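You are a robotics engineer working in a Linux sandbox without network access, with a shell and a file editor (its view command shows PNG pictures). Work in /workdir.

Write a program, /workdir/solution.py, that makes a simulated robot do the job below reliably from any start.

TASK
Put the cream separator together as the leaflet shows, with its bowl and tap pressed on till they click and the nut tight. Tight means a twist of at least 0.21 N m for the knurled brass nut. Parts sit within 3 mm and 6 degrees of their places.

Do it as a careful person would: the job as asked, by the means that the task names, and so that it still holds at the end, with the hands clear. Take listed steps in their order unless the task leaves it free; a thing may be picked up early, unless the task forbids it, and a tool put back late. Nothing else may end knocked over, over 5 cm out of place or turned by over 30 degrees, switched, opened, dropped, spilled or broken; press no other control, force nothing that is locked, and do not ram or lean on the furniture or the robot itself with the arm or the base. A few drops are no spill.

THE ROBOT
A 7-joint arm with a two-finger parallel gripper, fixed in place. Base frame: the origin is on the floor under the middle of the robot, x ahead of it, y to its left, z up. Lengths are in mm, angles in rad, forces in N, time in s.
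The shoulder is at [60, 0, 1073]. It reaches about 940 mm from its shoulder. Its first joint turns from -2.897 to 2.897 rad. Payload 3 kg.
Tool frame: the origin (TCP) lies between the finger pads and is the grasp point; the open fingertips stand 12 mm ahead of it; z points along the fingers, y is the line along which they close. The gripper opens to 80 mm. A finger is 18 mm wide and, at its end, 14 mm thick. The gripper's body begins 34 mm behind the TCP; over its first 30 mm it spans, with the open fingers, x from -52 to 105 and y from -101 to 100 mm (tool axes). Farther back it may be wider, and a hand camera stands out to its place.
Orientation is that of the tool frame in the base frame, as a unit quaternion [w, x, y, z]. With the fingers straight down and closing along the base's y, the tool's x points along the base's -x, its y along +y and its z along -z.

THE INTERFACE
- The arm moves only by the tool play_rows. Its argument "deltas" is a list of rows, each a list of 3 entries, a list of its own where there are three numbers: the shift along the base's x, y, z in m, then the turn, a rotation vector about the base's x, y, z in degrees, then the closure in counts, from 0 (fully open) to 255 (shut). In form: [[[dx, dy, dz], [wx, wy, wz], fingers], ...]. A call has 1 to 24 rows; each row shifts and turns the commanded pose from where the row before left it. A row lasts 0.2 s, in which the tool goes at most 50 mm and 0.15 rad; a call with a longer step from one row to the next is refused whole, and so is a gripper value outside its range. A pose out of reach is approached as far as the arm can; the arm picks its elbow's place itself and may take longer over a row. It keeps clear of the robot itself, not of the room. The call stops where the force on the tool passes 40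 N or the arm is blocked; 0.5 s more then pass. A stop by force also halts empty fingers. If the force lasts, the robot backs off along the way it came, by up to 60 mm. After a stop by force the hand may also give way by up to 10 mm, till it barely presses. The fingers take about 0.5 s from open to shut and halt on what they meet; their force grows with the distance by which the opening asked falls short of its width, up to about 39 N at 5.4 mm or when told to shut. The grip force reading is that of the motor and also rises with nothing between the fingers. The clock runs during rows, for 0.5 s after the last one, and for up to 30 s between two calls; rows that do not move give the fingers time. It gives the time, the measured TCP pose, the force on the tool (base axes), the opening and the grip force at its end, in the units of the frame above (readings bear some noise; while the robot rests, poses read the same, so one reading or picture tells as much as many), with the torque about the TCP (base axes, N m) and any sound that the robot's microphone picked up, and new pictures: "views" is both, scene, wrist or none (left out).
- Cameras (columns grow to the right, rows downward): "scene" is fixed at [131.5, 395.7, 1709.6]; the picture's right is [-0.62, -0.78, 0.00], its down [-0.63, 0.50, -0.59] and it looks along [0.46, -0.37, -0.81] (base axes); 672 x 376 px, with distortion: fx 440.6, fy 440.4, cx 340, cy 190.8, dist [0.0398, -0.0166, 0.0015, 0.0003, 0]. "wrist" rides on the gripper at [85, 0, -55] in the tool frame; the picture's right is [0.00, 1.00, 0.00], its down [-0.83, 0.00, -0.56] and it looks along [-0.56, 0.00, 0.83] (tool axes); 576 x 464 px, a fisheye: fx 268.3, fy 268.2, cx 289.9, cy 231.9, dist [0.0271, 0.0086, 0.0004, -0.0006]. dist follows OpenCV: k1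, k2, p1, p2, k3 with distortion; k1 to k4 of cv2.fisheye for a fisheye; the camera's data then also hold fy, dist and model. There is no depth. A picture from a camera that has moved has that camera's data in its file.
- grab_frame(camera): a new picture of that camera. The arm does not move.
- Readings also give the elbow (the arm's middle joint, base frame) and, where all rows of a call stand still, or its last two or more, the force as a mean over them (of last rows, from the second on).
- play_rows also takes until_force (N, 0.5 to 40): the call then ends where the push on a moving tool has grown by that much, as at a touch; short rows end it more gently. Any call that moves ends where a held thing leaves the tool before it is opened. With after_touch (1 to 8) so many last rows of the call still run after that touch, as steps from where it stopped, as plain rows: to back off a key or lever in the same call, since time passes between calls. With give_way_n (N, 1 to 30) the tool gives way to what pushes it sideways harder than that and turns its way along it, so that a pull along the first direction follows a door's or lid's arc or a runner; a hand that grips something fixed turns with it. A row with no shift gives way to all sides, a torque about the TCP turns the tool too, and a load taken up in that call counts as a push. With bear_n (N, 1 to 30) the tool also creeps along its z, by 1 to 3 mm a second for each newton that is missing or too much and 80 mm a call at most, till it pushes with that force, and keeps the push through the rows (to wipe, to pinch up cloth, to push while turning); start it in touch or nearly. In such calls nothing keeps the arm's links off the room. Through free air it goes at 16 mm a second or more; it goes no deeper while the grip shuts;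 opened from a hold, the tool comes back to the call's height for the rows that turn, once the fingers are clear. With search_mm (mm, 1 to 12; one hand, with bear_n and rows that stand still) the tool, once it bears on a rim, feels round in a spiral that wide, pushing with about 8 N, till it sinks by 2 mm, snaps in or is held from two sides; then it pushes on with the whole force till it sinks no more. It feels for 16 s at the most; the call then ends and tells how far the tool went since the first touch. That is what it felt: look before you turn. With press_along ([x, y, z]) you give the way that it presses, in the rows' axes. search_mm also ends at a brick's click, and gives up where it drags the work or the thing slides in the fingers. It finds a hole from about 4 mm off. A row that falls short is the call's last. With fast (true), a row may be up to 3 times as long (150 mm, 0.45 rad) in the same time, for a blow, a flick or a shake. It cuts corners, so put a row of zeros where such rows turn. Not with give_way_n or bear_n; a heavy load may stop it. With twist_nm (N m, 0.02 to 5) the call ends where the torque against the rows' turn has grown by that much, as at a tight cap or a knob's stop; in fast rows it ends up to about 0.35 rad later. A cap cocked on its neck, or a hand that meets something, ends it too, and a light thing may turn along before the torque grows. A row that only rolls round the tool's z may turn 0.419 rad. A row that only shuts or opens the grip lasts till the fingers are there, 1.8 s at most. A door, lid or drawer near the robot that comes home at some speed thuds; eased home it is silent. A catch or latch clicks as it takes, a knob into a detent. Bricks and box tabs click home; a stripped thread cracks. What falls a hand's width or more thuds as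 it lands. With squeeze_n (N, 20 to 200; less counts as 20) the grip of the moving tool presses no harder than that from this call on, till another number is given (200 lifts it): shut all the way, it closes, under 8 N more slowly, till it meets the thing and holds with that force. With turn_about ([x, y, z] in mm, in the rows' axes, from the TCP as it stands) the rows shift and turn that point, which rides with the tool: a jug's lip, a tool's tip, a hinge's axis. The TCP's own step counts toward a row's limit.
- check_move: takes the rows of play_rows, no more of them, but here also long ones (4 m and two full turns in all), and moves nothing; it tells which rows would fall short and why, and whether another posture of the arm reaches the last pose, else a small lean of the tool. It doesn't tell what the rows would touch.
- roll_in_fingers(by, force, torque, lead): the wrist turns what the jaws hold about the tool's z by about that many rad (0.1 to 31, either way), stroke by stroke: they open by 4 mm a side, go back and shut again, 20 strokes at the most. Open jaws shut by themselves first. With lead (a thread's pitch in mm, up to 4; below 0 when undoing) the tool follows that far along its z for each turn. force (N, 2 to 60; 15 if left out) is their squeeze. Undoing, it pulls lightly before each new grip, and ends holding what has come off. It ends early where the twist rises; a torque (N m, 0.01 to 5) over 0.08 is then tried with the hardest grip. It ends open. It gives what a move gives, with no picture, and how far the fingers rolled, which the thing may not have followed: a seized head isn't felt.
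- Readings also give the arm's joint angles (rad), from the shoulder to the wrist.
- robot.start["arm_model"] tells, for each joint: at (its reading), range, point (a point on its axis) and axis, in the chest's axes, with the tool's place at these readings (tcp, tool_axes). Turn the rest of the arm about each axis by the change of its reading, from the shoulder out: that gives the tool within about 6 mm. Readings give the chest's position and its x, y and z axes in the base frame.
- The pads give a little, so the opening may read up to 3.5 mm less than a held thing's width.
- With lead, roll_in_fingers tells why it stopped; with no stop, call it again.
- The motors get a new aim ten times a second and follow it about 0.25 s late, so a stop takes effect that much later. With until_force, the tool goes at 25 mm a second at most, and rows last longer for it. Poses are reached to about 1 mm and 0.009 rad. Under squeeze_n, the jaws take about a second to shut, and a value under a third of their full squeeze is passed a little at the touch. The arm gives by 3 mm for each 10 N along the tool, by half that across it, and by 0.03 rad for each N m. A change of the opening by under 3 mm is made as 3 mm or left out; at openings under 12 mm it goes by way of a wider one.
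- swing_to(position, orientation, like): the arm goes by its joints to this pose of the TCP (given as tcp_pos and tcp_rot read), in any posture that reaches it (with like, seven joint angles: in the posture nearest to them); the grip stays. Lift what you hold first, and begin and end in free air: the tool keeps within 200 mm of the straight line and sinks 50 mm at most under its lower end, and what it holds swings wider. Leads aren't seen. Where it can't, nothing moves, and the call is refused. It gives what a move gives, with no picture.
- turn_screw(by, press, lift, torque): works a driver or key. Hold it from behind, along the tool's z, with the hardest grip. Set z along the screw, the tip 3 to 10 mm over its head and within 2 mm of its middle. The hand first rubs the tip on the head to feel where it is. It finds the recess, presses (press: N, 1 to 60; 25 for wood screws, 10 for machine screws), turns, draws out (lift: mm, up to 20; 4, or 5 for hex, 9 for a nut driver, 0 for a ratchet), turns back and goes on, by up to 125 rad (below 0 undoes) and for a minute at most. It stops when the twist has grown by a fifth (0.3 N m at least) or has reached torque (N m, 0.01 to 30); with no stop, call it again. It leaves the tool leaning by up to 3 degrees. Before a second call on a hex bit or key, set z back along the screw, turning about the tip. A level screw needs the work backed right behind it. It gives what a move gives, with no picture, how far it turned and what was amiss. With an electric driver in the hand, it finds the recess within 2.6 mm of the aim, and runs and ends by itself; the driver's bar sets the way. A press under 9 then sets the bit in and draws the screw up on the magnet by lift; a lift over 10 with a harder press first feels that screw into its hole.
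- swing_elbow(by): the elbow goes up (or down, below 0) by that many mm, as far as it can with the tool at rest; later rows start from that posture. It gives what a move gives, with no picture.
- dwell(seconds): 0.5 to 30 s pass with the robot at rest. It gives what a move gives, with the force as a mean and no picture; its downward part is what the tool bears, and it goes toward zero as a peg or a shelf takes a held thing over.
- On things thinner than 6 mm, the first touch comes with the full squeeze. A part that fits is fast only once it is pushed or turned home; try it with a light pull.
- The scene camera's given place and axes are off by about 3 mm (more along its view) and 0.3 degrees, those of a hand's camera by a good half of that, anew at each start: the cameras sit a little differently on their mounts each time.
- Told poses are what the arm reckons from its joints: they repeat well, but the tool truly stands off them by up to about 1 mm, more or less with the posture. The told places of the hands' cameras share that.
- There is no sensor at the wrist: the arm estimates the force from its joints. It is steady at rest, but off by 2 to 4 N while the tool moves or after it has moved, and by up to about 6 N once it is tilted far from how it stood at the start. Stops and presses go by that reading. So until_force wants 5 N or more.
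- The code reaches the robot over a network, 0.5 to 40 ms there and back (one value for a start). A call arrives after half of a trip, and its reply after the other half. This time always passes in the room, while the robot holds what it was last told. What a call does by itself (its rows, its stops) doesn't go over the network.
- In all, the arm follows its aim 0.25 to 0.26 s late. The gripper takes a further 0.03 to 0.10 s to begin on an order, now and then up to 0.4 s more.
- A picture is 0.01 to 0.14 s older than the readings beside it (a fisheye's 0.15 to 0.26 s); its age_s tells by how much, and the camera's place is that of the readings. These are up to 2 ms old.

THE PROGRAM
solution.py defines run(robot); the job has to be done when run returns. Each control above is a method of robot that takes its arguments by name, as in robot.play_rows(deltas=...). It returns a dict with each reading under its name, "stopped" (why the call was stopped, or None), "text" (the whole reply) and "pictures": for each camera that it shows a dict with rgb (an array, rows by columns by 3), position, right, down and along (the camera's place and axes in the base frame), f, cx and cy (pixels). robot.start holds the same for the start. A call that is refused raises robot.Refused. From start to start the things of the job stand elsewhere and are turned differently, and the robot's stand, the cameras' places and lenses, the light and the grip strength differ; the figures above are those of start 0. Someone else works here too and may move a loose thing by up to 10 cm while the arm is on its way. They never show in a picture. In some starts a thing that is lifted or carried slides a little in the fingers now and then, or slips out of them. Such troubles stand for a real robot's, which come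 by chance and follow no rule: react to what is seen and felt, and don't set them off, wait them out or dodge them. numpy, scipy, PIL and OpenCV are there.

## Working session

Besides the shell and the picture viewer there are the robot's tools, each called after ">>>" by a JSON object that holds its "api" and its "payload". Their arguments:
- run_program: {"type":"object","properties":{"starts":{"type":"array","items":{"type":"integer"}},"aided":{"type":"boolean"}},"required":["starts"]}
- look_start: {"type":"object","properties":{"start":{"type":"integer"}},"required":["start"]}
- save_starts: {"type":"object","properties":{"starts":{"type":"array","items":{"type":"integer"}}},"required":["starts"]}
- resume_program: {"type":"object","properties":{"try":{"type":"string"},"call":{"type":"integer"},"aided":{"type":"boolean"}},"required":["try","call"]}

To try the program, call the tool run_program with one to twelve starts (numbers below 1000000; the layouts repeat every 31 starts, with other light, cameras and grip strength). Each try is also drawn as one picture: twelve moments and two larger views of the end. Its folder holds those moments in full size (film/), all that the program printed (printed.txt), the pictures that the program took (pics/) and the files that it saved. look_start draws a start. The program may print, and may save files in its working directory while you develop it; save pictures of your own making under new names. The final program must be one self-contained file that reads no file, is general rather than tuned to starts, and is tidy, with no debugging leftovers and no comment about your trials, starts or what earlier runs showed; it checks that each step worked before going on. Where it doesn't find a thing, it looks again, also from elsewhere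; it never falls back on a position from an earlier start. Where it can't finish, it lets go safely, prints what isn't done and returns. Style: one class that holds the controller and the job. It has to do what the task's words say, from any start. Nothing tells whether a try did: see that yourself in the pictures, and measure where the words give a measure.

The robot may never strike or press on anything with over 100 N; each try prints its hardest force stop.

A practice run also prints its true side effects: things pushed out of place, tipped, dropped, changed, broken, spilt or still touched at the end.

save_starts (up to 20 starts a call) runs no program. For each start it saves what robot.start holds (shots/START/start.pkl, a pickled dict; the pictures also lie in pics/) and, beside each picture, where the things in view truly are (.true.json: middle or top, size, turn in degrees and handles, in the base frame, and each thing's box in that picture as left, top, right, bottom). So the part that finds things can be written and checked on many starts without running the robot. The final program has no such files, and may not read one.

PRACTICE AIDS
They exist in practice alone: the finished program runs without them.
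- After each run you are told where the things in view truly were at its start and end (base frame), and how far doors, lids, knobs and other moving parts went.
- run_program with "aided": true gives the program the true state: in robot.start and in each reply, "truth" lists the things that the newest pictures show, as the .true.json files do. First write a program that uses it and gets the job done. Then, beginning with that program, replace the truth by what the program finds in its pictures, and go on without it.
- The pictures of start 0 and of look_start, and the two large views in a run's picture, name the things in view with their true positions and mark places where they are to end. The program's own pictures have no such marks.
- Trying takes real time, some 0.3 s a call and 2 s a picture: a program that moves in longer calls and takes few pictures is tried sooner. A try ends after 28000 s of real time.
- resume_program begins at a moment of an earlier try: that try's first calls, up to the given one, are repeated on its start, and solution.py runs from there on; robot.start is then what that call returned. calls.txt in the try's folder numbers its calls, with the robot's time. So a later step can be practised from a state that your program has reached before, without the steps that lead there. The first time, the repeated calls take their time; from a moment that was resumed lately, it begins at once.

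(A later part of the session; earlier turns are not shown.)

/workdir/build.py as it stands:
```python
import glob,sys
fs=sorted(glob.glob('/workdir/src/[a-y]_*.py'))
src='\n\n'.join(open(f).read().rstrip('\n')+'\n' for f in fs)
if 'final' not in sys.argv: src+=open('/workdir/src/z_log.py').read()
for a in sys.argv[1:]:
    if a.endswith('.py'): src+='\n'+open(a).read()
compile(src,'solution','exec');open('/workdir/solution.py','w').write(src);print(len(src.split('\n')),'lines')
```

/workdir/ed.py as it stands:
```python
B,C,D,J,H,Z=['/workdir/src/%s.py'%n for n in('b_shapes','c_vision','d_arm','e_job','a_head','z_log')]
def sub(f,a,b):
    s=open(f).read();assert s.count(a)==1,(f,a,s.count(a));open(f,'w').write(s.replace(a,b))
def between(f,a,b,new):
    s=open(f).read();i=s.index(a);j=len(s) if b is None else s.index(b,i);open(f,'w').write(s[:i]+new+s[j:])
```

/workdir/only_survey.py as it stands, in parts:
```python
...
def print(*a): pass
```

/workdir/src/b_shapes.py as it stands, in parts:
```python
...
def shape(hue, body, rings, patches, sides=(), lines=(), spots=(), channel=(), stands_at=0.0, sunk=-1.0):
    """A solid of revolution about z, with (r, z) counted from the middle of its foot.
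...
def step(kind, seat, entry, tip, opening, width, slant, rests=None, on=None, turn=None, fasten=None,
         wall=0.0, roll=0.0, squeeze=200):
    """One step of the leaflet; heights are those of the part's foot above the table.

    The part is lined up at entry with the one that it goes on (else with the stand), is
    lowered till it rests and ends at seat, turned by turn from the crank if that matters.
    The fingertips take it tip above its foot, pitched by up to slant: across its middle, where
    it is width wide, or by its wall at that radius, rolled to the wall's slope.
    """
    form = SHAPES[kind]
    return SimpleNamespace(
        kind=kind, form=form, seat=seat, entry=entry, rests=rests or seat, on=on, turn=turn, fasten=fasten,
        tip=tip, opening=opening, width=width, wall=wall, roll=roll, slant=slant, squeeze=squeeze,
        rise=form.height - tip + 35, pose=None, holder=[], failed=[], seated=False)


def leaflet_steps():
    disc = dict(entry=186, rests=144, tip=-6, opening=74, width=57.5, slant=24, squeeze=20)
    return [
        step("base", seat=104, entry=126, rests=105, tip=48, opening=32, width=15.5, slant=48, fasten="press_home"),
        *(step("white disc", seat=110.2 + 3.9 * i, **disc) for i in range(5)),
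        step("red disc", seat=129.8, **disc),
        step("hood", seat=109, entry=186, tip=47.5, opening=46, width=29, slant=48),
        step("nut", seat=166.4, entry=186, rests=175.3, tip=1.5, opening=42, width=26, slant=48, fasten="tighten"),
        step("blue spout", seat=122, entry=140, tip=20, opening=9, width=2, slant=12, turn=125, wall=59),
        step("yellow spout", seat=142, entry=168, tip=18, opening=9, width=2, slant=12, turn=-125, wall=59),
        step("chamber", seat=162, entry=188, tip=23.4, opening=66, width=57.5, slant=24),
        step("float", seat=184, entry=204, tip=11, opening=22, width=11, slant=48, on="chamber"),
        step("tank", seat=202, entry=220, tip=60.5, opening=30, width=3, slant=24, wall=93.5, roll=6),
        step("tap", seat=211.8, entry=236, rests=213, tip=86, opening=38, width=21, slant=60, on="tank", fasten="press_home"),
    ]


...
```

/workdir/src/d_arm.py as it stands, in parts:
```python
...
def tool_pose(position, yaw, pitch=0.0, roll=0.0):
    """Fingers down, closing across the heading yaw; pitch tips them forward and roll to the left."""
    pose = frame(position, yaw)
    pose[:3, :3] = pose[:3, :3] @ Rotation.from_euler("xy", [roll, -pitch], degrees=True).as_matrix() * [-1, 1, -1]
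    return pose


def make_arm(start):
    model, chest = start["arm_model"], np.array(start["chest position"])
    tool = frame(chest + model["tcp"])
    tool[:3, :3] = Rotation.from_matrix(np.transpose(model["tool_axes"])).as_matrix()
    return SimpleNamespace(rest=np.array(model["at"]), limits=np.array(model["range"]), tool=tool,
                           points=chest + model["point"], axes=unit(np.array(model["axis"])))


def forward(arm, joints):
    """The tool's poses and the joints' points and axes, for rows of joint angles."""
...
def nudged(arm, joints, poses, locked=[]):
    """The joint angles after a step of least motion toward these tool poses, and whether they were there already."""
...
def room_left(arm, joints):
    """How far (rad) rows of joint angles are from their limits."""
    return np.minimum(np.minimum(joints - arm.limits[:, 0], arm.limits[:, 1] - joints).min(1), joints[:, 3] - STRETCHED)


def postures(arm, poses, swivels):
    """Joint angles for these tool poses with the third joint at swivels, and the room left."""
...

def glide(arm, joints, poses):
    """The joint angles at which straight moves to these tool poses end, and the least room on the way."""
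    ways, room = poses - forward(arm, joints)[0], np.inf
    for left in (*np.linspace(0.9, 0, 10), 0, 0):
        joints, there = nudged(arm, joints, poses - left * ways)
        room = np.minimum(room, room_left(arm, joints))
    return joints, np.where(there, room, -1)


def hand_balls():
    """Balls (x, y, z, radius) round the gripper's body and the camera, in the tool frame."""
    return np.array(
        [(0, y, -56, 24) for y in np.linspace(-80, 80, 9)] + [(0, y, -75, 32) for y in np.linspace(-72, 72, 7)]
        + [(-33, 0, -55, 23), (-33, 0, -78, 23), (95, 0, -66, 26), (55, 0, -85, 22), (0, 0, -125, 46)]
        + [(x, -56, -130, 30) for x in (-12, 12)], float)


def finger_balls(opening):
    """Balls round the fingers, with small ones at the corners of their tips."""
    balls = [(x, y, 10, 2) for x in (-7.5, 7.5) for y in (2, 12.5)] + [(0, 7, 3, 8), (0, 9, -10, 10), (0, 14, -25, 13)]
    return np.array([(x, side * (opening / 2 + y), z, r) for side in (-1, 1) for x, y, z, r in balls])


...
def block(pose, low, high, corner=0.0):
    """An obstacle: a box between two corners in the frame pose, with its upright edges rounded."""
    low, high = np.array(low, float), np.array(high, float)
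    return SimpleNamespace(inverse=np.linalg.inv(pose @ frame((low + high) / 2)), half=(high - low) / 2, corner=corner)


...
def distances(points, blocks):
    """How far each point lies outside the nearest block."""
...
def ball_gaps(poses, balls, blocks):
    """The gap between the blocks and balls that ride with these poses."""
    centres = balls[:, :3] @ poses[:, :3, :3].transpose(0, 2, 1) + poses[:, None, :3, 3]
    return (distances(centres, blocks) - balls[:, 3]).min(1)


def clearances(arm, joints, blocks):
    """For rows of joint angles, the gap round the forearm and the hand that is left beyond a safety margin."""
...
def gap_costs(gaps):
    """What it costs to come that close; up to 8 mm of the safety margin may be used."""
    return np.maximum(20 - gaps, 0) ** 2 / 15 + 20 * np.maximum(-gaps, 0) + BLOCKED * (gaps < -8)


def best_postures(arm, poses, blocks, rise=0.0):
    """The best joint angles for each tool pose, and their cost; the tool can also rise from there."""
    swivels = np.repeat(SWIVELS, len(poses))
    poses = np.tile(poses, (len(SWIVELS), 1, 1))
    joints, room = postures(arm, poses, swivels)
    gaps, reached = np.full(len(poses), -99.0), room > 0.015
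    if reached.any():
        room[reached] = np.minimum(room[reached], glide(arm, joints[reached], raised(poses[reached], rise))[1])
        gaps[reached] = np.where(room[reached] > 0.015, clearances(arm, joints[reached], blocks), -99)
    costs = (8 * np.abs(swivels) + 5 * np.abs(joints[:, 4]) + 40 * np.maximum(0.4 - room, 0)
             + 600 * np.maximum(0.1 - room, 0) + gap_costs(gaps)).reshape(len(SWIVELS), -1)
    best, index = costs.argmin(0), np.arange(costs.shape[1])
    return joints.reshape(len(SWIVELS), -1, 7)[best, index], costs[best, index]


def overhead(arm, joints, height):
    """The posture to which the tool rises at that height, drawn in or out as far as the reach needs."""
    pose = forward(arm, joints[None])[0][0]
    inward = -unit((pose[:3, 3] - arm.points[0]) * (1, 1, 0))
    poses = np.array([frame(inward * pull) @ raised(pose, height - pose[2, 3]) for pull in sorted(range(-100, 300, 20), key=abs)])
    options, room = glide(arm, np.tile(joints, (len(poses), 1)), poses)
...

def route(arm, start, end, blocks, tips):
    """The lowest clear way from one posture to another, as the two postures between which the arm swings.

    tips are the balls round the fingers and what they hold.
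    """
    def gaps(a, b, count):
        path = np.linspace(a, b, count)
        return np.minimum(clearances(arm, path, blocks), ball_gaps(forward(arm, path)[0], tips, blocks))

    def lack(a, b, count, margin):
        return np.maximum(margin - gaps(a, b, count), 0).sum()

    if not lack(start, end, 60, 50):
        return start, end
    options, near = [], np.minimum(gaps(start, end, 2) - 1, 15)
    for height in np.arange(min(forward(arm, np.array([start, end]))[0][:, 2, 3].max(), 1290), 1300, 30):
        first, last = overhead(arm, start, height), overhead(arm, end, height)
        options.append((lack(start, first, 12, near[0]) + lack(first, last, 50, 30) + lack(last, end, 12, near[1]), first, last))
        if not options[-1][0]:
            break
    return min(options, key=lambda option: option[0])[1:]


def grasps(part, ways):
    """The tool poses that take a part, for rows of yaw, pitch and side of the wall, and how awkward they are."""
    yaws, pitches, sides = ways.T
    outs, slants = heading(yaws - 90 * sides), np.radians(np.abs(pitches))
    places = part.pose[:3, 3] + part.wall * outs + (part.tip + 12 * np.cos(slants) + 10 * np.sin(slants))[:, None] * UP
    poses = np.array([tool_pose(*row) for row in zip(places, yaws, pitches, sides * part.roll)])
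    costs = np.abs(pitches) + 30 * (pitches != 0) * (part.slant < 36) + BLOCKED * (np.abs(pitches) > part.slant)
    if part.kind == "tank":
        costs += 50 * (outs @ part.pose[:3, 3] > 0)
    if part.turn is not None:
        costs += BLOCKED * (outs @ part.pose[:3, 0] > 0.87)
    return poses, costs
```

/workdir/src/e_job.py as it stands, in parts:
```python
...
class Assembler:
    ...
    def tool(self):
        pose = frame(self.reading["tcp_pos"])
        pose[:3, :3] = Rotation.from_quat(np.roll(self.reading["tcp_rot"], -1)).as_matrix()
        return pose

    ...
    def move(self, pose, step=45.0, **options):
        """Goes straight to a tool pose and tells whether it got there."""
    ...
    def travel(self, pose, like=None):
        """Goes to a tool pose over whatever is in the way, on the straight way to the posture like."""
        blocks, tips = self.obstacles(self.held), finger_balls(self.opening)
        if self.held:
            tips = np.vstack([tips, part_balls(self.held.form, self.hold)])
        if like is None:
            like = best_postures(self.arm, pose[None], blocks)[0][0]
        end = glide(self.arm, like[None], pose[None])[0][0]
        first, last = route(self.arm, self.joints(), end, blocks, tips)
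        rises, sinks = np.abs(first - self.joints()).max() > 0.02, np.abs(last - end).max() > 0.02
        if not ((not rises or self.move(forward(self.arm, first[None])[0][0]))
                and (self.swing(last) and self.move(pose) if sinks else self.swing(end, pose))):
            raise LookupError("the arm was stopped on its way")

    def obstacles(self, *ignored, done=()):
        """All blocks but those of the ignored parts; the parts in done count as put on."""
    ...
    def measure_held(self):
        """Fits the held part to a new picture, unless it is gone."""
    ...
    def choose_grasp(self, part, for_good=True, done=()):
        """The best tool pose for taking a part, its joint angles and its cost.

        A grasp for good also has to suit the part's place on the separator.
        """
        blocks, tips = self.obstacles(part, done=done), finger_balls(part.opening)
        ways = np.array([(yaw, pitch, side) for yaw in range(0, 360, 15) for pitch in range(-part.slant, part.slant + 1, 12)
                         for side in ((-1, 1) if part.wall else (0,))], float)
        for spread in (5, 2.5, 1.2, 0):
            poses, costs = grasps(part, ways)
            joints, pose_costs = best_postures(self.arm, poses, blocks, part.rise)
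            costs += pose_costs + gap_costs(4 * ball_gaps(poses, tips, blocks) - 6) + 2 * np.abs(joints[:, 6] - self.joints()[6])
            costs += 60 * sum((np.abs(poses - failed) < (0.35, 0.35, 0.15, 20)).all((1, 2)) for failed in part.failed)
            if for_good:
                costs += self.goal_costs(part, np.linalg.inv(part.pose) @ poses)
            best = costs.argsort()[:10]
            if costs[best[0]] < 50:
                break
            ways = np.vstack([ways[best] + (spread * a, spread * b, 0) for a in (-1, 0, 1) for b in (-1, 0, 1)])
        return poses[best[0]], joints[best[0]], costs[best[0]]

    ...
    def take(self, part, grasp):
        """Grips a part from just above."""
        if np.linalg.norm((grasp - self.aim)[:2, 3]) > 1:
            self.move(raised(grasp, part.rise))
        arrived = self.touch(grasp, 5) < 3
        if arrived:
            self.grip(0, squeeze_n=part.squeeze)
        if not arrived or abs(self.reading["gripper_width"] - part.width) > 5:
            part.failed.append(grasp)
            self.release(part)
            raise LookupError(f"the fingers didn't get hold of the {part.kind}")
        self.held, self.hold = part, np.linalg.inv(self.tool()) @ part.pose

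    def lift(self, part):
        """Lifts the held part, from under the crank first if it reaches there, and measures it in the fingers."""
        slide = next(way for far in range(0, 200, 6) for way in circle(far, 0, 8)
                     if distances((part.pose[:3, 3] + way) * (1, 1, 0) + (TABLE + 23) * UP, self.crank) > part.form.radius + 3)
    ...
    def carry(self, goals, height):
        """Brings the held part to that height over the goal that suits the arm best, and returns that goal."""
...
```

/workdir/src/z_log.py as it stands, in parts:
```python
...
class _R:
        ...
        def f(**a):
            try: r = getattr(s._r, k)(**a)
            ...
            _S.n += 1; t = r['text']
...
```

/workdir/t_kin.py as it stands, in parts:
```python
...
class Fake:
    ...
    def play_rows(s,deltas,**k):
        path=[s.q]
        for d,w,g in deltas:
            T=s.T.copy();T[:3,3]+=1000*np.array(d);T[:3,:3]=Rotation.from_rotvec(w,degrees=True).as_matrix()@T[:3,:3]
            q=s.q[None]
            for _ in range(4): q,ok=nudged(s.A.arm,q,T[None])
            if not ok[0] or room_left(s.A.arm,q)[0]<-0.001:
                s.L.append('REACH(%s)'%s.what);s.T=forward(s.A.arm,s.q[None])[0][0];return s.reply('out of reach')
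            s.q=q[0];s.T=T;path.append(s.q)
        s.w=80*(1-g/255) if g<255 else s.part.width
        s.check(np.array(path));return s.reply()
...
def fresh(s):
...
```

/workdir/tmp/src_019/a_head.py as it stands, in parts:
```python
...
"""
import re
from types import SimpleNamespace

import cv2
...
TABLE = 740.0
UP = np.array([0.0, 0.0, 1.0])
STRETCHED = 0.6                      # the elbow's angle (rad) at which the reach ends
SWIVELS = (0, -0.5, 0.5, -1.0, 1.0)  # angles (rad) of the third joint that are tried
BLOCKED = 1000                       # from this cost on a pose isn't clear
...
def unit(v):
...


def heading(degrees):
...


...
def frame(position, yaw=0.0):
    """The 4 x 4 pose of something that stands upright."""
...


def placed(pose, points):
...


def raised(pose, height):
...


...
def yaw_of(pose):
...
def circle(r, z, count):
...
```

```bash
cd /workdir && cat > t_w.py <<'E'
from t_kin import *
np.set_printoptions(suppress=True,precision=2,linewidth=200)
A=fresh(20);print(A.arm.points)
for q4 in (.6,.85,1,2.7,2.8,2.9,3.04):
    p=forward(A.arm,np.array([[0,.3,0,q4,0,1,0]]))[1][0];print(q4,np.linalg.norm(p[4]-A.arm.points[0]),np.linalg.norm(p[4]-p[5]))
for s in range(31):
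    A=fresh(s);b=A.fixtures[-1];P=np.linalg.inv(A.stand)@np.linalg.inv(b.inverse);foot=placed(P,np.array([-75,0,-154.]));f=[p for p in A.parts if p.kind=='float'][0]
    print(s,'stand',A.stand[:2,3].round(),round(yaw_of(A.stand)),'leaflet',foot.round(),round(yaw_of(P)),'float',placed(np.linalg.inv(A.stand),f.pose[:3,3])[:2].round())
E
python3 t_w.py
```

```text
[[  60.     0.1 1072.9]
 [  60.     0.1 1072.9]
 [  38.   -63.6 1381.6]
 [  63.8   12.7 1399.2]
 [ 186.   373.4 1303. ]
 [ 186.   373.4 1303. ]
 [ 214.3  456.7 1196. ]]
0.6 717.7906916053006 2.1316282072803006e-14
0.85 706.3334266382792 1.1368683772161603e-13
1 694.197825841117 2.5579538487363607e-13
2.7 321.26772992346196 3.612604990304976e-13
2.8 289.48359862334127 1.156679772130055e-13
2.9 257.21282374284795 2.5510364410786565e-13
3.04 211.57637164864536 2.1316282072803006e-14
0 stand [ 730. -100.] 0 leaflet [190.  48.   0.] 10 float [  34. -174.]
1 stand [657. 304.] 45 leaflet [225. -42.   0.] -6 float [151.  40.]
2 stand [551. 269.] 45 leaflet [235. -30.   0.] 2 float [147. -71.]
3 stand [552. 268.] 45 leaflet [225. -36.   0.] 4 float [  49. -218.]
4 stand [623. 268.] 45 leaflet [210.  54.   0.] 0 float [  -2. -202.]
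5 stand [481. 410.] 45 leaflet [205.  66.   0.] -6 float [  32. -150.]
6 stand [530. 150.] 0 leaflet [190. -24.  -0.] -8 float [ 74. 142.]
7 stand [586. 446.] 45 leaflet [205. -96.   0.] 6 float [  60. -118.]
8 stand [481. 410.] 45 leaflet [225.   0.   0.] 2 float [ 146. -156.]
9 stand [410. 480.] 45 leaflet [230.  18.  -0.] -2 float [140. -99.]
10 stand [622. 269.] 45 leaflet [225. -60.   0.] -4 float [  88. -154.]
11 stand [622. 410.] 45 leaflet [200.  -0.   0.] -2 float [ 104. -165.]
12 stand [410. 481.] 45 leaflet [225.  -6.   0.] 0 float [  88. -128.]
13 stand [622. 411.] 45 leaflet [220. -18.   0.] 2 float [142. -55.]
14 stand [479. 200.] 0 leaflet [240.  66.   0.] 0 float [112. -93.]
15 stand [480. 200.] 0 leaflet [230.  24.   0.] 0 float [  24. -145.]
16 stand [411. 480.] 45 leaflet [225. -42.   0.] 0 float [132. -78.]
17 stand [ 679. -201.] 0 leaflet [215.  60.   0.] 0 float [ 145. -156.]
18 stand [480. 200.] 0 leaflet [230. -30.   0.] 0 float [  94. -126.]
19 stand [480. 300.] 0 leaflet [240. -90.  -0.] 2 float [   1. -205.]
20 stand [622. 411.] 45 leaflet [220. -24.  -0.] 4 float [149.  31.]
21 stand [552. 410.] 45 leaflet [240. -18.   0.] 0 float [  37. -190.]
22 stand [411. 480.] 45 leaflet [220.  54.  -0.] 0 float [ 136. -123.]
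23 stand [622. 411.] 45 leaflet [225. 102.   0.] -2 float [128. -69.]
24 stand [530. 150.] 0 leaflet [230. -30.   0.] 0 float [146. -23.]
25 stand [552. 340.] 45 leaflet [230. -48.  -0.] 0 float [  55. -173.]
26 stand [579. 100.] 0 leaflet [230. -30.   0.] 0 float [  27. -140.]
27 stand [551. 339.] 45 leaflet [235.   6.   0.] 2 float [ 128. -119.]
28 stand [630. 150.] 0 leaflet [235. -18.   0.] -2 float [147. -38.]
29 stand [411. 481.] 45 leaflet [230. -18.   0.] 2 float [  83. -122.]
30 stand [551. 339.] 45 leaflet [210.   0.   0.] 2 float [   8. -126.]
```

```bash
cd /workdir && cat > tmp/e3.py <<'E'
import sys; sys.path.insert(0,'/workdir')
from ed import *
between(D,"def glide(","def hand_balls",'''def glide(arm, joints, poses):
    """Rows of joint angles along straight moves to these tool poses, and the least room on the way."""
    ways, path = poses - forward(arm, joints)[0], [joints]
    for left in (*np.linspace(1, 0, 13)[1:], 0, 0):
        joints, there = nudged(arm, joints, poses - left * ways)
        path.append(joints)
    return np.array(path), np.where(there, np.min([room_left(arm, joints) for joints in path], 0), -1)


def rising(arm, joints, heights):
    """Glides up by these heights, drawing the tool in or out as far as the wrist's reach needs."""
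    tools, points, _ = forward(arm, joints)
    out = points[:, 4] - arm.points[0] + np.outer(heights, UP)
    flat = np.hypot(out[:, 0], out[:, 1])
    near, far = (np.sqrt(np.maximum(reach ** 2 - out[:, 2] ** 2, 0)) for reach in WRIST_REACH)
    tools[:, :3, 3] += unit(out * (1, 1, 0)) * (np.clip(flat, near, far) - flat)[:, None] + np.outer(heights, UP)
    return glide(arm, joints, tools)


''')
sub(H,"SWIVELS =","WRIST_REACH = (275, 706)             # handy distances of the wrist from the shoulder\nSWIVELS =")
between(D,"def best_postures(","def route(",'''def best_postures(arm, poses, blocks, rise=0.0):
    """The best joint angles for each tool pose, and their cost, with that of the way up by rise and out."""
    swivels = np.repeat(SWIVELS, len(poses))
    poses = np.tile(poses, (len(SWIVELS), 1, 1))
    joints, room = postures(arm, poses, swivels)
    gaps = np.full(len(poses), -99.0)
    gaps[room > 0] = clearances(arm, joints[room > 0], blocks)
    free = gaps > -8
    if free.any():
        up, up_room = glide(arm, joints[free], raised(poses[free], rise))
        out, out_room = rising(arm, up[-1], np.full(free.sum(), 160))
        room[free] = np.minimum(up_room, out_room + 0.05)
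        gaps[free] = np.min([clearances(arm, stage, blocks) for stage in (*up[::7], *out[3:12:3])], 0)
    costs = (8 * np.abs(swivels) + 5 * np.abs(joints[:, 4]) + 40 * np.maximum(0.4 - room, 0)
             + 600 * np.maximum(0.1 - room, 0) + BLOCKED * (room < 0.015) + gap_costs(gaps)).reshape(len(SWIVELS), -1)
    best, index = costs.argmin(0), np.arange(costs.shape[1])
    return joints.reshape(len(SWIVELS), -1, 7)[best, index], costs[best, index]


''')
between(D,"    options, near = [], np.minimum(gaps(start","def grasps(",'''    ends = np.array([start, end])
    options, near, lows = [], np.minimum(gaps(start, end, 2) - 1, 15), forward(arm, ends)[0][:, 2, 3]
    for height in np.arange(min(lows.max(), 1290), 1300, 30):
        path, room = rising(arm, ends, height - lows)
        first, last = path[-1]
        options.append((lack(start, first, 12, near[0]) + lack(first, last, 50, 30) + lack(last, end, 12, near[1])
                        + BLOCKED * (room < 0).sum(), first, last))
        if not options[-1][0]:
            break
    return min(options, key=lambda option: option[0])[1:]


''')
sub(D,"""    return SimpleNamespace(rest=np.array(model["at"]), limits=np.array(model["range"]), tool=tool,
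""","""    limits = np.array(model["range"])
    limits[5, 0] = -0.15  # farther back the wrist flips over
    return SimpleNamespace(rest=np.array(model["at"]), limits=limits, tool=tool,
""")
sub(J,"end = glide(self.arm, like[None], pose[None])[0][0]","end = glide(self.arm, like[None], pose[None])[0][-1, 0]")
between(D,'    """The tool poses that take a part','    if part.kind == "tank"','''    """The tool poses that take a part, and how awkward they are, for rows of yaw, pitch and side.

    The side (-1, 0 or 1) is that of the wall, or of the pads where they take a small knob off their middle.
    """
    yaws, pitches, sides = ways.T
    outs, slants = heading(yaws - 90 * sides), np.radians(np.abs(pitches))
    places = (part.pose[:3, 3] + part.wall * outs + part.leeway * sides[:, None] * heading(yaws)
              + (part.tip + 12 * np.cos(slants) + 10 * np.sin(slants))[:, None] * UP)
    poses = np.array([tool_pose(*row) for row in zip(places, yaws, pitches, sides * part.roll)])
    costs = (np.abs(pitches) + 30 * (pitches != 0) * (part.slant < 36) + BLOCKED * (np.abs(pitches) > part.slant)
             + 5 * part.leeway * np.abs(sides))
''')
sub(B,"wall=0.0, roll=0.0, squeeze=200","wall=0.0, roll=0.0, leeway=0.0, squeeze=200")
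sub(B,"wall=wall, roll=roll, slant","wall=wall, roll=roll, leeway=leeway, slant")
sub(B,'slant=48, on="chamber"','slant=48, on="chamber", leeway=6')
sub(J,"((-1, 1) if part.wall else (0,))","((-1, 1) if part.wall else (-1, 0, 1) if part.leeway else (0,))")
sub('/workdir/t_kin.py',"for d,w,g in deltas:","for d,w,g in [(np.array(d)/3,np.array(w)/3,g) for d,w,g in deltas for _ in range(3)]:")
E
python3 tmp/e3.py
cat > kin.sh <<'E'
f=${F:-t_kin.py}; a=("$@"); x=(); y=(); for i in "${!a[@]}"; do if ((i%2)); then y+=("${a[i]}"); else x+=("${a[i]}"); fi; done
python3 $f "${x[@]}" > tmp/k0.txt 2>&1 & python3 $f "${y[@]}" > tmp/k1.txt 2>&1; wait; sort -n tmp/k0.txt tmp/k1.txt | cut -c1-${W:-260}
E
bash kin.sh $(seq 0 30)
```

```text
0 34s arm -1 pick nut | tips 5 pick yellow spout | room 0.24 pick hood | motion 51 |  
1 43s arm 4 carry float/t | tips 5 pick yellow spout | room 0.09 pick nut | motion 53 | *nut@[185, 328] c35 t-12 ->[0, 460] float@[151, 40] c61 t29 
2 33s arm 4 pick white disc | tips 5 pick yellow spout | room 0.23 carry white disc | motion 53 |  
3 31s arm 4 pick float | tips 5 pick yellow spout | room 0.25 carry tap | motion 49 |  
4 30s arm 4 pick white disc | tips 5 pick yellow spout | room 0.26 pick base | motion 55 |  
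5 29s arm 4 pick red disc | tips 5 pick yellow spout | room 0.18 pick base | motion 53 |  
6 34s arm 2 pick chamber | tips 4 carry chamber | room 0.25 carry hood | motion 51 |  
7 34s arm 3 pick float | tips 5 pick yellow spout | room 0.10 pick base | motion 57 | *nut@[10, 289] c27 t-12 ->[-140, -240] 
8 33s arm 4 pick white disc | tips 5 pick yellow spout | room 0.26 carry tap | motion 52 |  
9 38s arm 4 carry nut | tips 5 pick yellow spout | room 0.26 pick base | motion 60 | *nut@[79, 423] c32 t-24 ->[80, -220] 
10 34s arm 4 pick white disc | tips 5 pick yellow spout | room 0.28 carry hood | motion 53 |  
11 48s arm 4 pick white disc | tips 5 pick yellow spout | room 0.26 pick tank | motion 53 | *float@[104, -165] c34 t24 ->[-200, -260] *nut@[33, 448] c14 t12 ->[-80, -220] 
12 35s arm 4 pick white disc | tips 5 pick yellow spout | room 0.24 pick base | motion 49 |  
13 39s arm -5 pick float | tips 5 pick yellow spout | room 0.03 pick nut | motion 52 | *float@[142, -55] c197 t-16 ->[-200, 460] 
14 43s arm 4 pick red disc | tips 5 pick yellow spout | room 0.09 carry blue spout | motion 65 | blue spout@[-173, -153] c66 t7 
15 30s arm 0 carry nut | tips 5 pick yellow spout | room 0.05 carry blue spout | motion 60 | *nut@[-36, 95] c69 t24 ->[80, 220] 
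16 25s arm 4 pick white disc | tips 5 pick yellow spout | room 0.22 pick tap | motion 49 |  
17 30s arm -1 carry float | tips 5 pick yellow spout | room 0.17 pick float | motion 50 | *float@[145, -156] c39 t24 ->[20, 320] 
18 27s arm 1 pick nut | tips 5 pick yellow spout | room 0.10 carry blue spout | motion 59 |  
19 41s arm 4 pick white disc | tips 5 pick yellow spout | room 0.04 carry yellow spout | motion 66 | *nut@[-42, 480] c49 t-27 ->[0, 240] 
20 42s arm 1 pick base | tips 5 pick yellow spout | room 0.11 pick base | motion 39 | base@[169, 335] c81 t39 *nut@[153, 182] c34 t-24 ->[-20, 240] float@[149, 31] c1559 t41 float@[149, 31] c1559 t41 float@[149, 31] c1559 t41 float@[149, 31] c1559 t41 float@[1
21 29s arm 4 pick red disc | tips 5 pick yellow spout | room 0.12 pick tap | motion 55 |  
22 31s arm 4 pick white disc | tips 5 pick yellow spout | room 0.26 pick tap | motion 51 |  
23 38s arm -1 pick float | tips 5 pick yellow spout | room 0.12 pick float | motion 53 | *float@[128, -69] c70 t-13 ->[-200, -320] 
24 42s arm 1 pick float | tips 5 pick yellow spout | room 0.14 pick base | motion 52 | float@[146, -23] c103 t32 
25 32s arm 4 pick white disc | tips 5 pick yellow spout | room 0.24 pick hood | motion 47 | *chamber@[-124, 78] c0 t0 ->[-180, 80] 
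26 29s arm 1 pick float | tips 5 pick yellow spout | room 0.25 carry tap | motion 52 |  
27 24s arm 4 pick white disc | tips 5 pick yellow spout | room 0.29 pick white disc | motion 51 |  
28 29s arm -4 carry nut | tips 5 pick yellow spout | room 0.26 pick hood | motion 55 | *nut@[-88, 492] c17 t-12 ->[-60, -460] 
29 30s arm 4 pick white disc | tips -2 carry chamber | room 0.25 carry tap | motion 51 |  
30 27s arm 4 pick white disc | tips 5 pick yellow spout | room 0.17 pick tap | motion 52 |  
```

```bash
cd /workdir && cat > tmp/e4.py <<'E'
import sys; sys.path.insert(0,'/workdir')
from ed import *
between(J,"    def lift(self, part):","    def carry(",'''    def lift(self, part):
        """Lifts the held part, from under whatever overhangs it first, and measures it in the fingers."""
        if part.pose[2, 3] < TABLE + 5 and part.form.sunk < 0:
            column = placed(part.pose, np.vstack([circle(part.form.radius, z, 24) for z in range(8, 180, 15)]))
            slides = np.vstack([circle(far, 0, 12) for far in range(0, 120, 5)])
            slide = slides[np.argmax(distances(column + slides[:, None], self.obstacles(part)).min(1) > 3)]
            if slide.any():
                self.move(frame(slide + 2 * UP) @ self.aim, 8)
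        self.move(raised(self.aim, part.rise), 20)
        self.measure_held()

''')
E
python3 tmp/e4.py; cat > t_20.py <<'E'
from t_kin import *
np.set_printoptions(suppress=True,precision=2,linewidth=200)
s=int(sys.argv[1]);A=fresh(s);p=[p for p in A.parts if p.kind=='float'][0]
bl=A.obstacles(p);I=np.linalg.inv(A.stand)
ways=np.array([(y,pi,sd) for y in range(0,360,6) for pi in range(-72,73,6) for sd in (-1,0,1)],float)
p.slant=72
for op in (22,17):
    poses,c=grasps(p,ways);tg=ball_gaps(poses,finger_balls(op),bl);hg=ball_gaps(poses,hand_balls(),bl+[block(frame(0*UP),(-2000,-2000,0),(2000,2000,TABLE))]);k=(tg>0)&(hg>-2)
    print('opening',op,k.sum())
    j,pc=best_postures(A.arm,poses[k],bl,p.rise)
    for i in np.argsort(pc+c[k])[:8]: print(ways[k][i]-(yaw_of(A.stand),0,0),'tips %.1f hand %.1f arm %.1f room %.2f cost %.0f'%(tg[k][i],hg[k][i],clearances(A.arm,j[i][None],bl)[0],room_left(A.arm,j[i][None])[0],pc[i]),j[i])
E
python3 t_20.py 20;  python3 t_20.py 13
```

```text
opening 22 170
[56.92  0.    0.  ] tips 1.2 hand 12.0 arm -36.8 room 0.00 cost 5640 [ 0.69  1.39  0.    0.6   0.    1.37 -1.09]
[62.92  0.    0.  ] tips 2.8 hand 10.4 arm -33.2 room 0.00 cost 5640 [ 0.69  1.39  0.    0.6   0.    1.37 -1.19]
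[68.92  0.    0.  ] tips 4.6 hand 6.9 arm -33.8 room 0.00 cost 5640 [ 0.69  1.39  0.    0.6   0.    1.37 -1.3 ]
[74.92  0.    0.  ] tips 6.4 hand 1.8 arm -41.2 room 0.00 cost 5640 [ 0.69  1.39  0.    0.6   0.    1.37 -1.4 ]
[254.92   0.     0.  ] tips 6.4 hand 1.8 arm -41.2 room 0.00 cost 5640 [0.69 1.38 0.   0.6  0.   1.38 1.74]
[248.92   0.     0.  ] tips 4.6 hand 6.9 arm -34.1 room 0.00 cost 5640 [0.69 1.38 0.   0.6  0.   1.38 1.85]
[242.92   0.     0.  ] tips 2.8 hand 10.4 arm -32.7 room 0.00 cost 5640 [0.69 1.38 0.   0.6  0.   1.37 1.95]
[236.92   0.     0.  ] tips 1.2 hand 14.6 arm -31.8 room 0.00 cost 5640 [0.69 1.38 0.   0.6  0.   1.37 2.06]
opening 17 198
[50.92  0.    0.  ] tips 1.1 hand 5.0 arm -41.3 room 0.00 cost 5640 [ 0.69  1.39  0.    0.6   0.    1.37 -0.98]
[56.92  0.    0.  ] tips 2.4 hand 12.0 arm -36.8 room 0.00 cost 5640 [ 0.69  1.39  0.    0.6   0.    1.37 -1.09]
[62.92  0.    0.  ] tips 3.9 hand 10.4 arm -33.2 room 0.00 cost 5640 [ 0.69  1.39  0.    0.6   0.    1.37 -1.19]
[68.92  0.    0.  ] tips 5.4 hand 6.9 arm -33.8 room 0.00 cost 5640 [ 0.69  1.39  0.    0.6   0.    1.37 -1.3 ]
[74.92  0.    0.  ] tips 7.0 hand 1.8 arm -41.2 room 0.00 cost 5640 [ 0.69  1.39  0.    0.6   0.    1.37 -1.4 ]
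[254.92   0.     0.  ] tips 7.0 hand 1.8 arm -41.2 room 0.00 cost 5640 [0.69 1.38 0.   0.6  0.   1.38 1.74]
[248.92   0.     0.  ] tips 5.4 hand 6.9 arm -34.1 room 0.00 cost 5640 [0.69 1.38 0.   0.6  0.   1.38 1.85]
[242.92   0.     0.  ] tips 3.9 hand 10.4 arm -32.7 room 0.00 cost 5640 [0.69 1.38 0.   0.6  0.   1.37 1.95]
opening 22 865
[176.89 -18.     0.  ] tips 15.4 hand 1.7 arm -7.0 room 0.15 cost 198 [ 0.59  1.35  0.    0.75  0.07  0.72 -3.33]
[170.89 -18.     0.  ] tips 15.0 hand 6.3 arm -9.2 room 0.16 cost 1250 [ 0.59  1.35  0.    0.76  0.02  0.72 -3.19]
[170.89 -18.    -1.  ] tips 15.7 hand 12.1 arm -5.6 room 0.01 cost 1224 [ 0.59  1.43  0.    0.61  0.02  0.78 -3.19]
[164.89 -18.    -1.  ] tips 16.0 hand 7.4 arm -7.1 room 0.01 cost 1259 [ 0.6   1.43  0.    0.61 -0.03  0.79 -3.05]
[164.89 -18.     0.  ] tips 14.8 hand 5.2 arm -11.1 room 0.16 cost 1295 [ 0.6   1.35  0.    0.76 -0.03  0.72 -3.05]
[158.89 -18.     0.  ] tips 14.8 hand -0.2 arm -12.6 room 0.15 cost 1333 [ 0.6   1.36  0.    0.75 -0.08  0.73 -2.91]
[170.89 -18.     1.  ] tips 14.3 hand 0.6 arm -12.2 room 0.26 cost 1319 [ 0.59  1.3   0.    0.86  0.02  0.67 -3.19]
[164.89 -18.     1.  ] tips 13.7 hand 2.4 arm -14.6 room 0.26 cost 1378 [ 0.6   1.3   0.    0.86 -0.04  0.67 -3.04]
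opening 17 865
[176.89 -18.     0.  ] tips 17.3 hand 1.7 arm -7.0 room 0.15 cost 198 [ 0.59  1.35  0.    0.75  0.07  0.72 -3.33]
[170.89 -18.     0.  ] tips 16.8 hand 6.3 arm -9.2 room 0.16 cost 1250 [ 0.59  1.35  0.    0.76  0.02  0.72 -3.19]
[170.89 -18.    -1.  ] tips 17.6 hand 12.1 arm -5.6 room 0.01 cost 1224 [ 0.59  1.43  0.    0.61  0.02  0.78 -3.19]
[164.89 -18.    -1.  ] tips 17.8 hand 7.4 arm -7.1 room 0.01 cost 1259 [ 0.6   1.43  0.    0.61 -0.03  0.79 -3.05]
[164.89 -18.     0.  ] tips 16.6 hand 5.2 arm -11.1 room 0.16 cost 1295 [ 0.6   1.35  0.    0.76 -0.03  0.72 -3.05]
[158.89 -18.     0.  ] tips 16.6 hand -0.2 arm -12.6 room 0.15 cost 1333 [ 0.6   1.36  0.    0.75 -0.08  0.73 -2.91]
[170.89 -18.     1.  ] tips 16.1 hand 0.6 arm -12.2 room 0.26 cost 1319 [ 0.59  1.3   0.    0.86  0.02  0.67 -3.19]
[164.89 -18.     1.  ] tips 15.4 hand 2.4 arm -14.6 room 0.26 cost 1378 [ 0.6   1.3   0.    0.86 -0.04  0.67 -3.04]
```

```bash
cd /workdir && cat > t_20.py <<'E'
from t_kin import *
np.set_printoptions(suppress=True,precision=2,linewidth=200)
s=int(sys.argv[1]);A=fresh(s);p=[p for p in A.parts if p.kind=='float'][0]
bl=A.obstacles(p);I=np.linalg.inv(A.stand)
ways=np.array([(y,pi,sd) for y in range(0,360,6) for pi in range(-60,61,6) for sd in (-1,0,1)],float)
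p.slant=72
for op,roll in ((18,0),(18,8),(18,-8),(18,16),(18,-16)):
    poses,c=grasps(p,ways)
    poses=np.array([tool_pose(P[:3,3],w[0],w[1],roll) for P,w in zip(poses,ways)])
    tg=ball_gaps(poses,finger_balls(op),bl);hg=ball_gaps(poses,hand_balls(),bl+[block(frame(0*UP),(-2000,-2000,0),(2000,2000,TABLE))]);k=(tg>-7)&(hg>-2)
    j,pc=best_postures(A.arm,poses[k],bl,p.rise);print('opening',op,'roll',roll,k.sum(),(pc<1000).sum())
    for i in np.argsort(pc/20-tg[k])[:4]: print(ways[k][i]-(yaw_of(A.stand),0,0),'tips %.1f hand %.1f arm %.1f room %.2f cost %.0f'%(tg[k][i],hg[k][i],clearances(A.arm,j[i][None],bl)[0],room_left(A.arm,j[i][None])[0],pc[i]),j[i])
E
python3 t_20.py 20
```

```text
opening 18 roll 0 520 0
[164.92 -18.    -1.  ] tips -5.6 hand 0.5 arm -8.7 room 0.14 cost 1241 [ 0.7   1.36  0.    0.74 -0.08  0.73 -2.91]
[-15.08  18.     1.  ] tips -5.6 hand 0.5 arm -8.8 room 0.14 cost 1242 [ 0.7   1.36  0.    0.74 -0.08  0.73  0.23]
[170.92 -12.     1.  ] tips -3.2 hand 0.9 arm -10.3 room 0.06 cost 1304 [ 0.7   1.38  0.    0.66 -0.02  0.89 -3.06]
[170.92 -18.    -1.  ] tips -5.2 hand 5.0 arm -10.3 room 0.15 cost 1277 [ 0.7   1.35  0.    0.75 -0.03  0.72 -3.05]
opening 18 roll 8 442 7
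[170.92 -18.    -1.  ] tips -6.8 hand 5.4 arm -1.8 room 0.09 cost 88 [ 0.72  1.38  0.    0.69 -0.24  0.78 -2.88]
[176.92 -18.    -1.  ] tips -5.5 hand 9.6 arm -4.4 room 0.15 cost 139 [ 0.71  1.36  0.    0.75 -0.2   0.73 -3.01]
[176.92 -12.     1.  ] tips -4.4 hand 6.3 arm -4.6 room 0.06 cost 171 [ 0.72  1.39  0.    0.66 -0.18  0.89 -3.05]
[182.92 -18.    -1.  ] tips -4.1 hand 6.4 arm -6.8 room 0.18 cost 194 [ 0.71  1.34  0.    0.78 -0.15  0.69 -3.15]
opening 18 roll -8 461 0
[104.92 -54.     1.  ] tips 4.1 hand 1.4 arm -8.2 room 0.11 cost 1248 [ 0.5   1.6   1.    0.71 -2.14  1.28 -1.2 ]
[104.92 -54.     0.  ] tips -1.6 hand -1.1 arm -10.3 room 0.12 cost 1284 [ 1.02  1.47 -0.5   0.72 -0.59  0.83 -1.29]
[104.92 -60.     0.  ] tips -1.5 hand -0.0 arm -17.8 room 0.02 cost 1522 [ 0.84  1.49  0.    0.62 -1.25  1.03 -1.15]
[164.92 -18.    -1.  ] tips -6.3 hand 0.7 arm -16.7 room 0.19 cost 1434 [ 0.68  1.34  0.    0.79  0.14  0.69 -3.1 ]
opening 18 roll 16 286 24
[242.92   0.    -1.  ] tips 6.2 hand 4.4 arm -1.8 room 0.02 cost 133 [ 0.72  1.42  0.    0.62 -0.14  0.85  2.06]
[254.92   6.    -1.  ] tips 10.4 hand -1.7 arm -7.7 room 0.04 cost 255 [ 0.73  1.4   0.    0.64 -0.21  0.85  1.88]
[236.92  -6.    -1.  ] tips 4.4 hand 1.5 arm -7.5 room 0.13 cost 218 [ 0.92  1.41 -0.5   0.73  0.56  0.79  1.93]
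[200.92 -12.    -1.  ] tips -3.7 hand 4.9 arm -1.1 room 0.12 cost 65 [ 0.72  1.37  0.    0.72 -0.24  0.76 -3.39]
opening 18 roll -16 395 4
[68.92  0.    1.  ] tips 8.5 hand 3.1 arm -4.3 room 0.09 cost 147 [ 0.71  1.38  0.    0.69 -0.11  0.81 -1.21]
[74.92 -6.    1.  ] tips 10.4 hand 1.6 arm -4.4 room 0.04 cost 207 [ 0.73  1.4   0.    0.64 -0.21  0.85 -1.27]
[62.92  0.    1.  ] tips 6.2 hand 0.0 arm -6.0 room 0.02 cost 228 [ 0.72  1.42  0.    0.62 -0.14  0.85 -1.09]
[68.92 -6.   -1.  ] tips -3.4 hand -0.4 arm -6.4 room 0.04 cost 254 [ 0.72  1.4   0.    0.64 -0.23  0.87 -1.16]
```

```bash
cd /workdir && cat > tmp/e5.py <<'E'
import sys; sys.path.insert(0,'/workdir')
from ed import *
between(D,'    """The tool poses that take a part','    if part.kind == "tank"','''    """The tool poses that take a part, and how awkward they are, for rows of yaw, pitch, side and lean.

    The side (-1, 0 or 1) is that of the wall. A small knob can be taken
    off the pads' middle to that side, and with the hand leaning sideways.
    """
    yaws, pitches, sides, leans = ways.T
    outs, slants = heading(yaws - 90 * sides), np.radians(np.abs(pitches))
    places = (part.pose[:3, 3] + part.wall * outs + 6 * part.knob * sides[:, None] * heading(yaws)
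              + (part.tip + 12 * np.cos(slants) + 10 * np.sin(slants) + 0.22 * np.abs(leans))[:, None] * UP)
    poses = np.array([tool_pose(*row) for row in zip(places, yaws, pitches, sides * part.roll + leans)])
    costs = (np.abs(pitches) + 30 * (pitches != 0) * (part.slant < 36) + BLOCKED * (np.abs(pitches) > part.slant)
             + 30 * part.knob * np.abs(sides) + 12 * np.abs(leans))
''')
open(D,'a').write('''

def squared(hold):
    """The pose of a round part in the fingers, once the pads have set it straight between them."""
    turn = np.eye(4)
    turn[:3, :3] = Rotation.from_rotvec(np.cross(hold[:3, 2], unit(hold[:3, 2] * (1, 0, 1)))).as_matrix()
    return turn @ hold
''')
sub(B,"leeway=0.0","knob=False");sub(B,"leeway=leeway","knob=knob");sub(B,"leeway=6","knob=True")
sub(H,"import re\n","import re\nfrom itertools import product\n")
between(J,"        ways = np.array([(yaw, pitch, side)","            costs += 60 * sum(",'''        sides = (-1, 1) if part.wall else (-1, 0, 1) if part.knob else (0,)
        ways = np.array([*product(range(0, 360, 15), range(-part.slant, part.slant + 1, 12), sides,
                                  (-16, 0, 16) if part.knob else (0,))], float)
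        for spread in (5, 2.5, 1.2, 0):
            poses, costs = grasps(part, ways)
            joints, pose_costs = best_postures(self.arm, poses, blocks, part.rise)
            costs += pose_costs + gap_costs(4 * ball_gaps(poses, tips, blocks) - 6) + 2 * np.abs(joints[:, 6] - self.joints()[6])
''')
sub(J,"(spread * a, spread * b, 0)","(spread * a, spread * b, 0, 0)")
sub(J,"""np.linalg.inv(self.tool()) @ part.pose

""","""np.linalg.inv(self.tool()) @ part.pose
        if not part.wall:
            self.hold = squared(self.hold)

""")
E
python3 tmp/e5.py; bash kin.sh 20 13 24 23 1 28 29 25
```

```text
1 45s arm 4 carry float/t | tips 5 pick yellow spout | room 0.09 pick nut | motion 53 | *nut@[185, 328] c35 t-12 ->[0, 460] float@[151, 40] c61 t29 
13 53s arm -4 pick float | tips 5 pick yellow spout | room 0.03 pick nut | motion 52 | *float@[142, -55] c205 t-19 ->[-200, 460] 
20 60s arm -7 pick float | tips 5 pick yellow spout | room 0.00 pick float | motion 51 | *float@[149, 31] c295 t-1 ->[-200, -220] base@[169, 335] c81 t39 *nut@[153, 182] c34 t-24 ->[-20, 240] 
23 76s arm -1 pick float | tips 5 pick yellow spout | room 0.12 pick float | motion 53 | *float@[128, -69] c70 t-13 ->[-200, -320] 
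24 69s arm 1 pick float | tips 5 pick yellow spout | room 0.14 pick base | motion 51 | float@[146, -23] c104 t31 
25 45s arm 4 pick white disc | tips 5 pick yellow spout | room 0.24 pick hood | motion 47 | *chamber@[-124, 78] c0 t0 ->[-180, 80] 
28 43s arm -4 carry nut | tips 5 pick yellow spout | room 0.26 pick hood | motion 55 | *nut@[-88, 492] c17 t-12 ->[-60, -460] 
29 46s arm 4 pick white disc | tips 3 carry chamber | room 0.25 carry tap | motion 51 |  
```

```bash
cd /workdir && python3 build.py
```

```text
1329 lines
```

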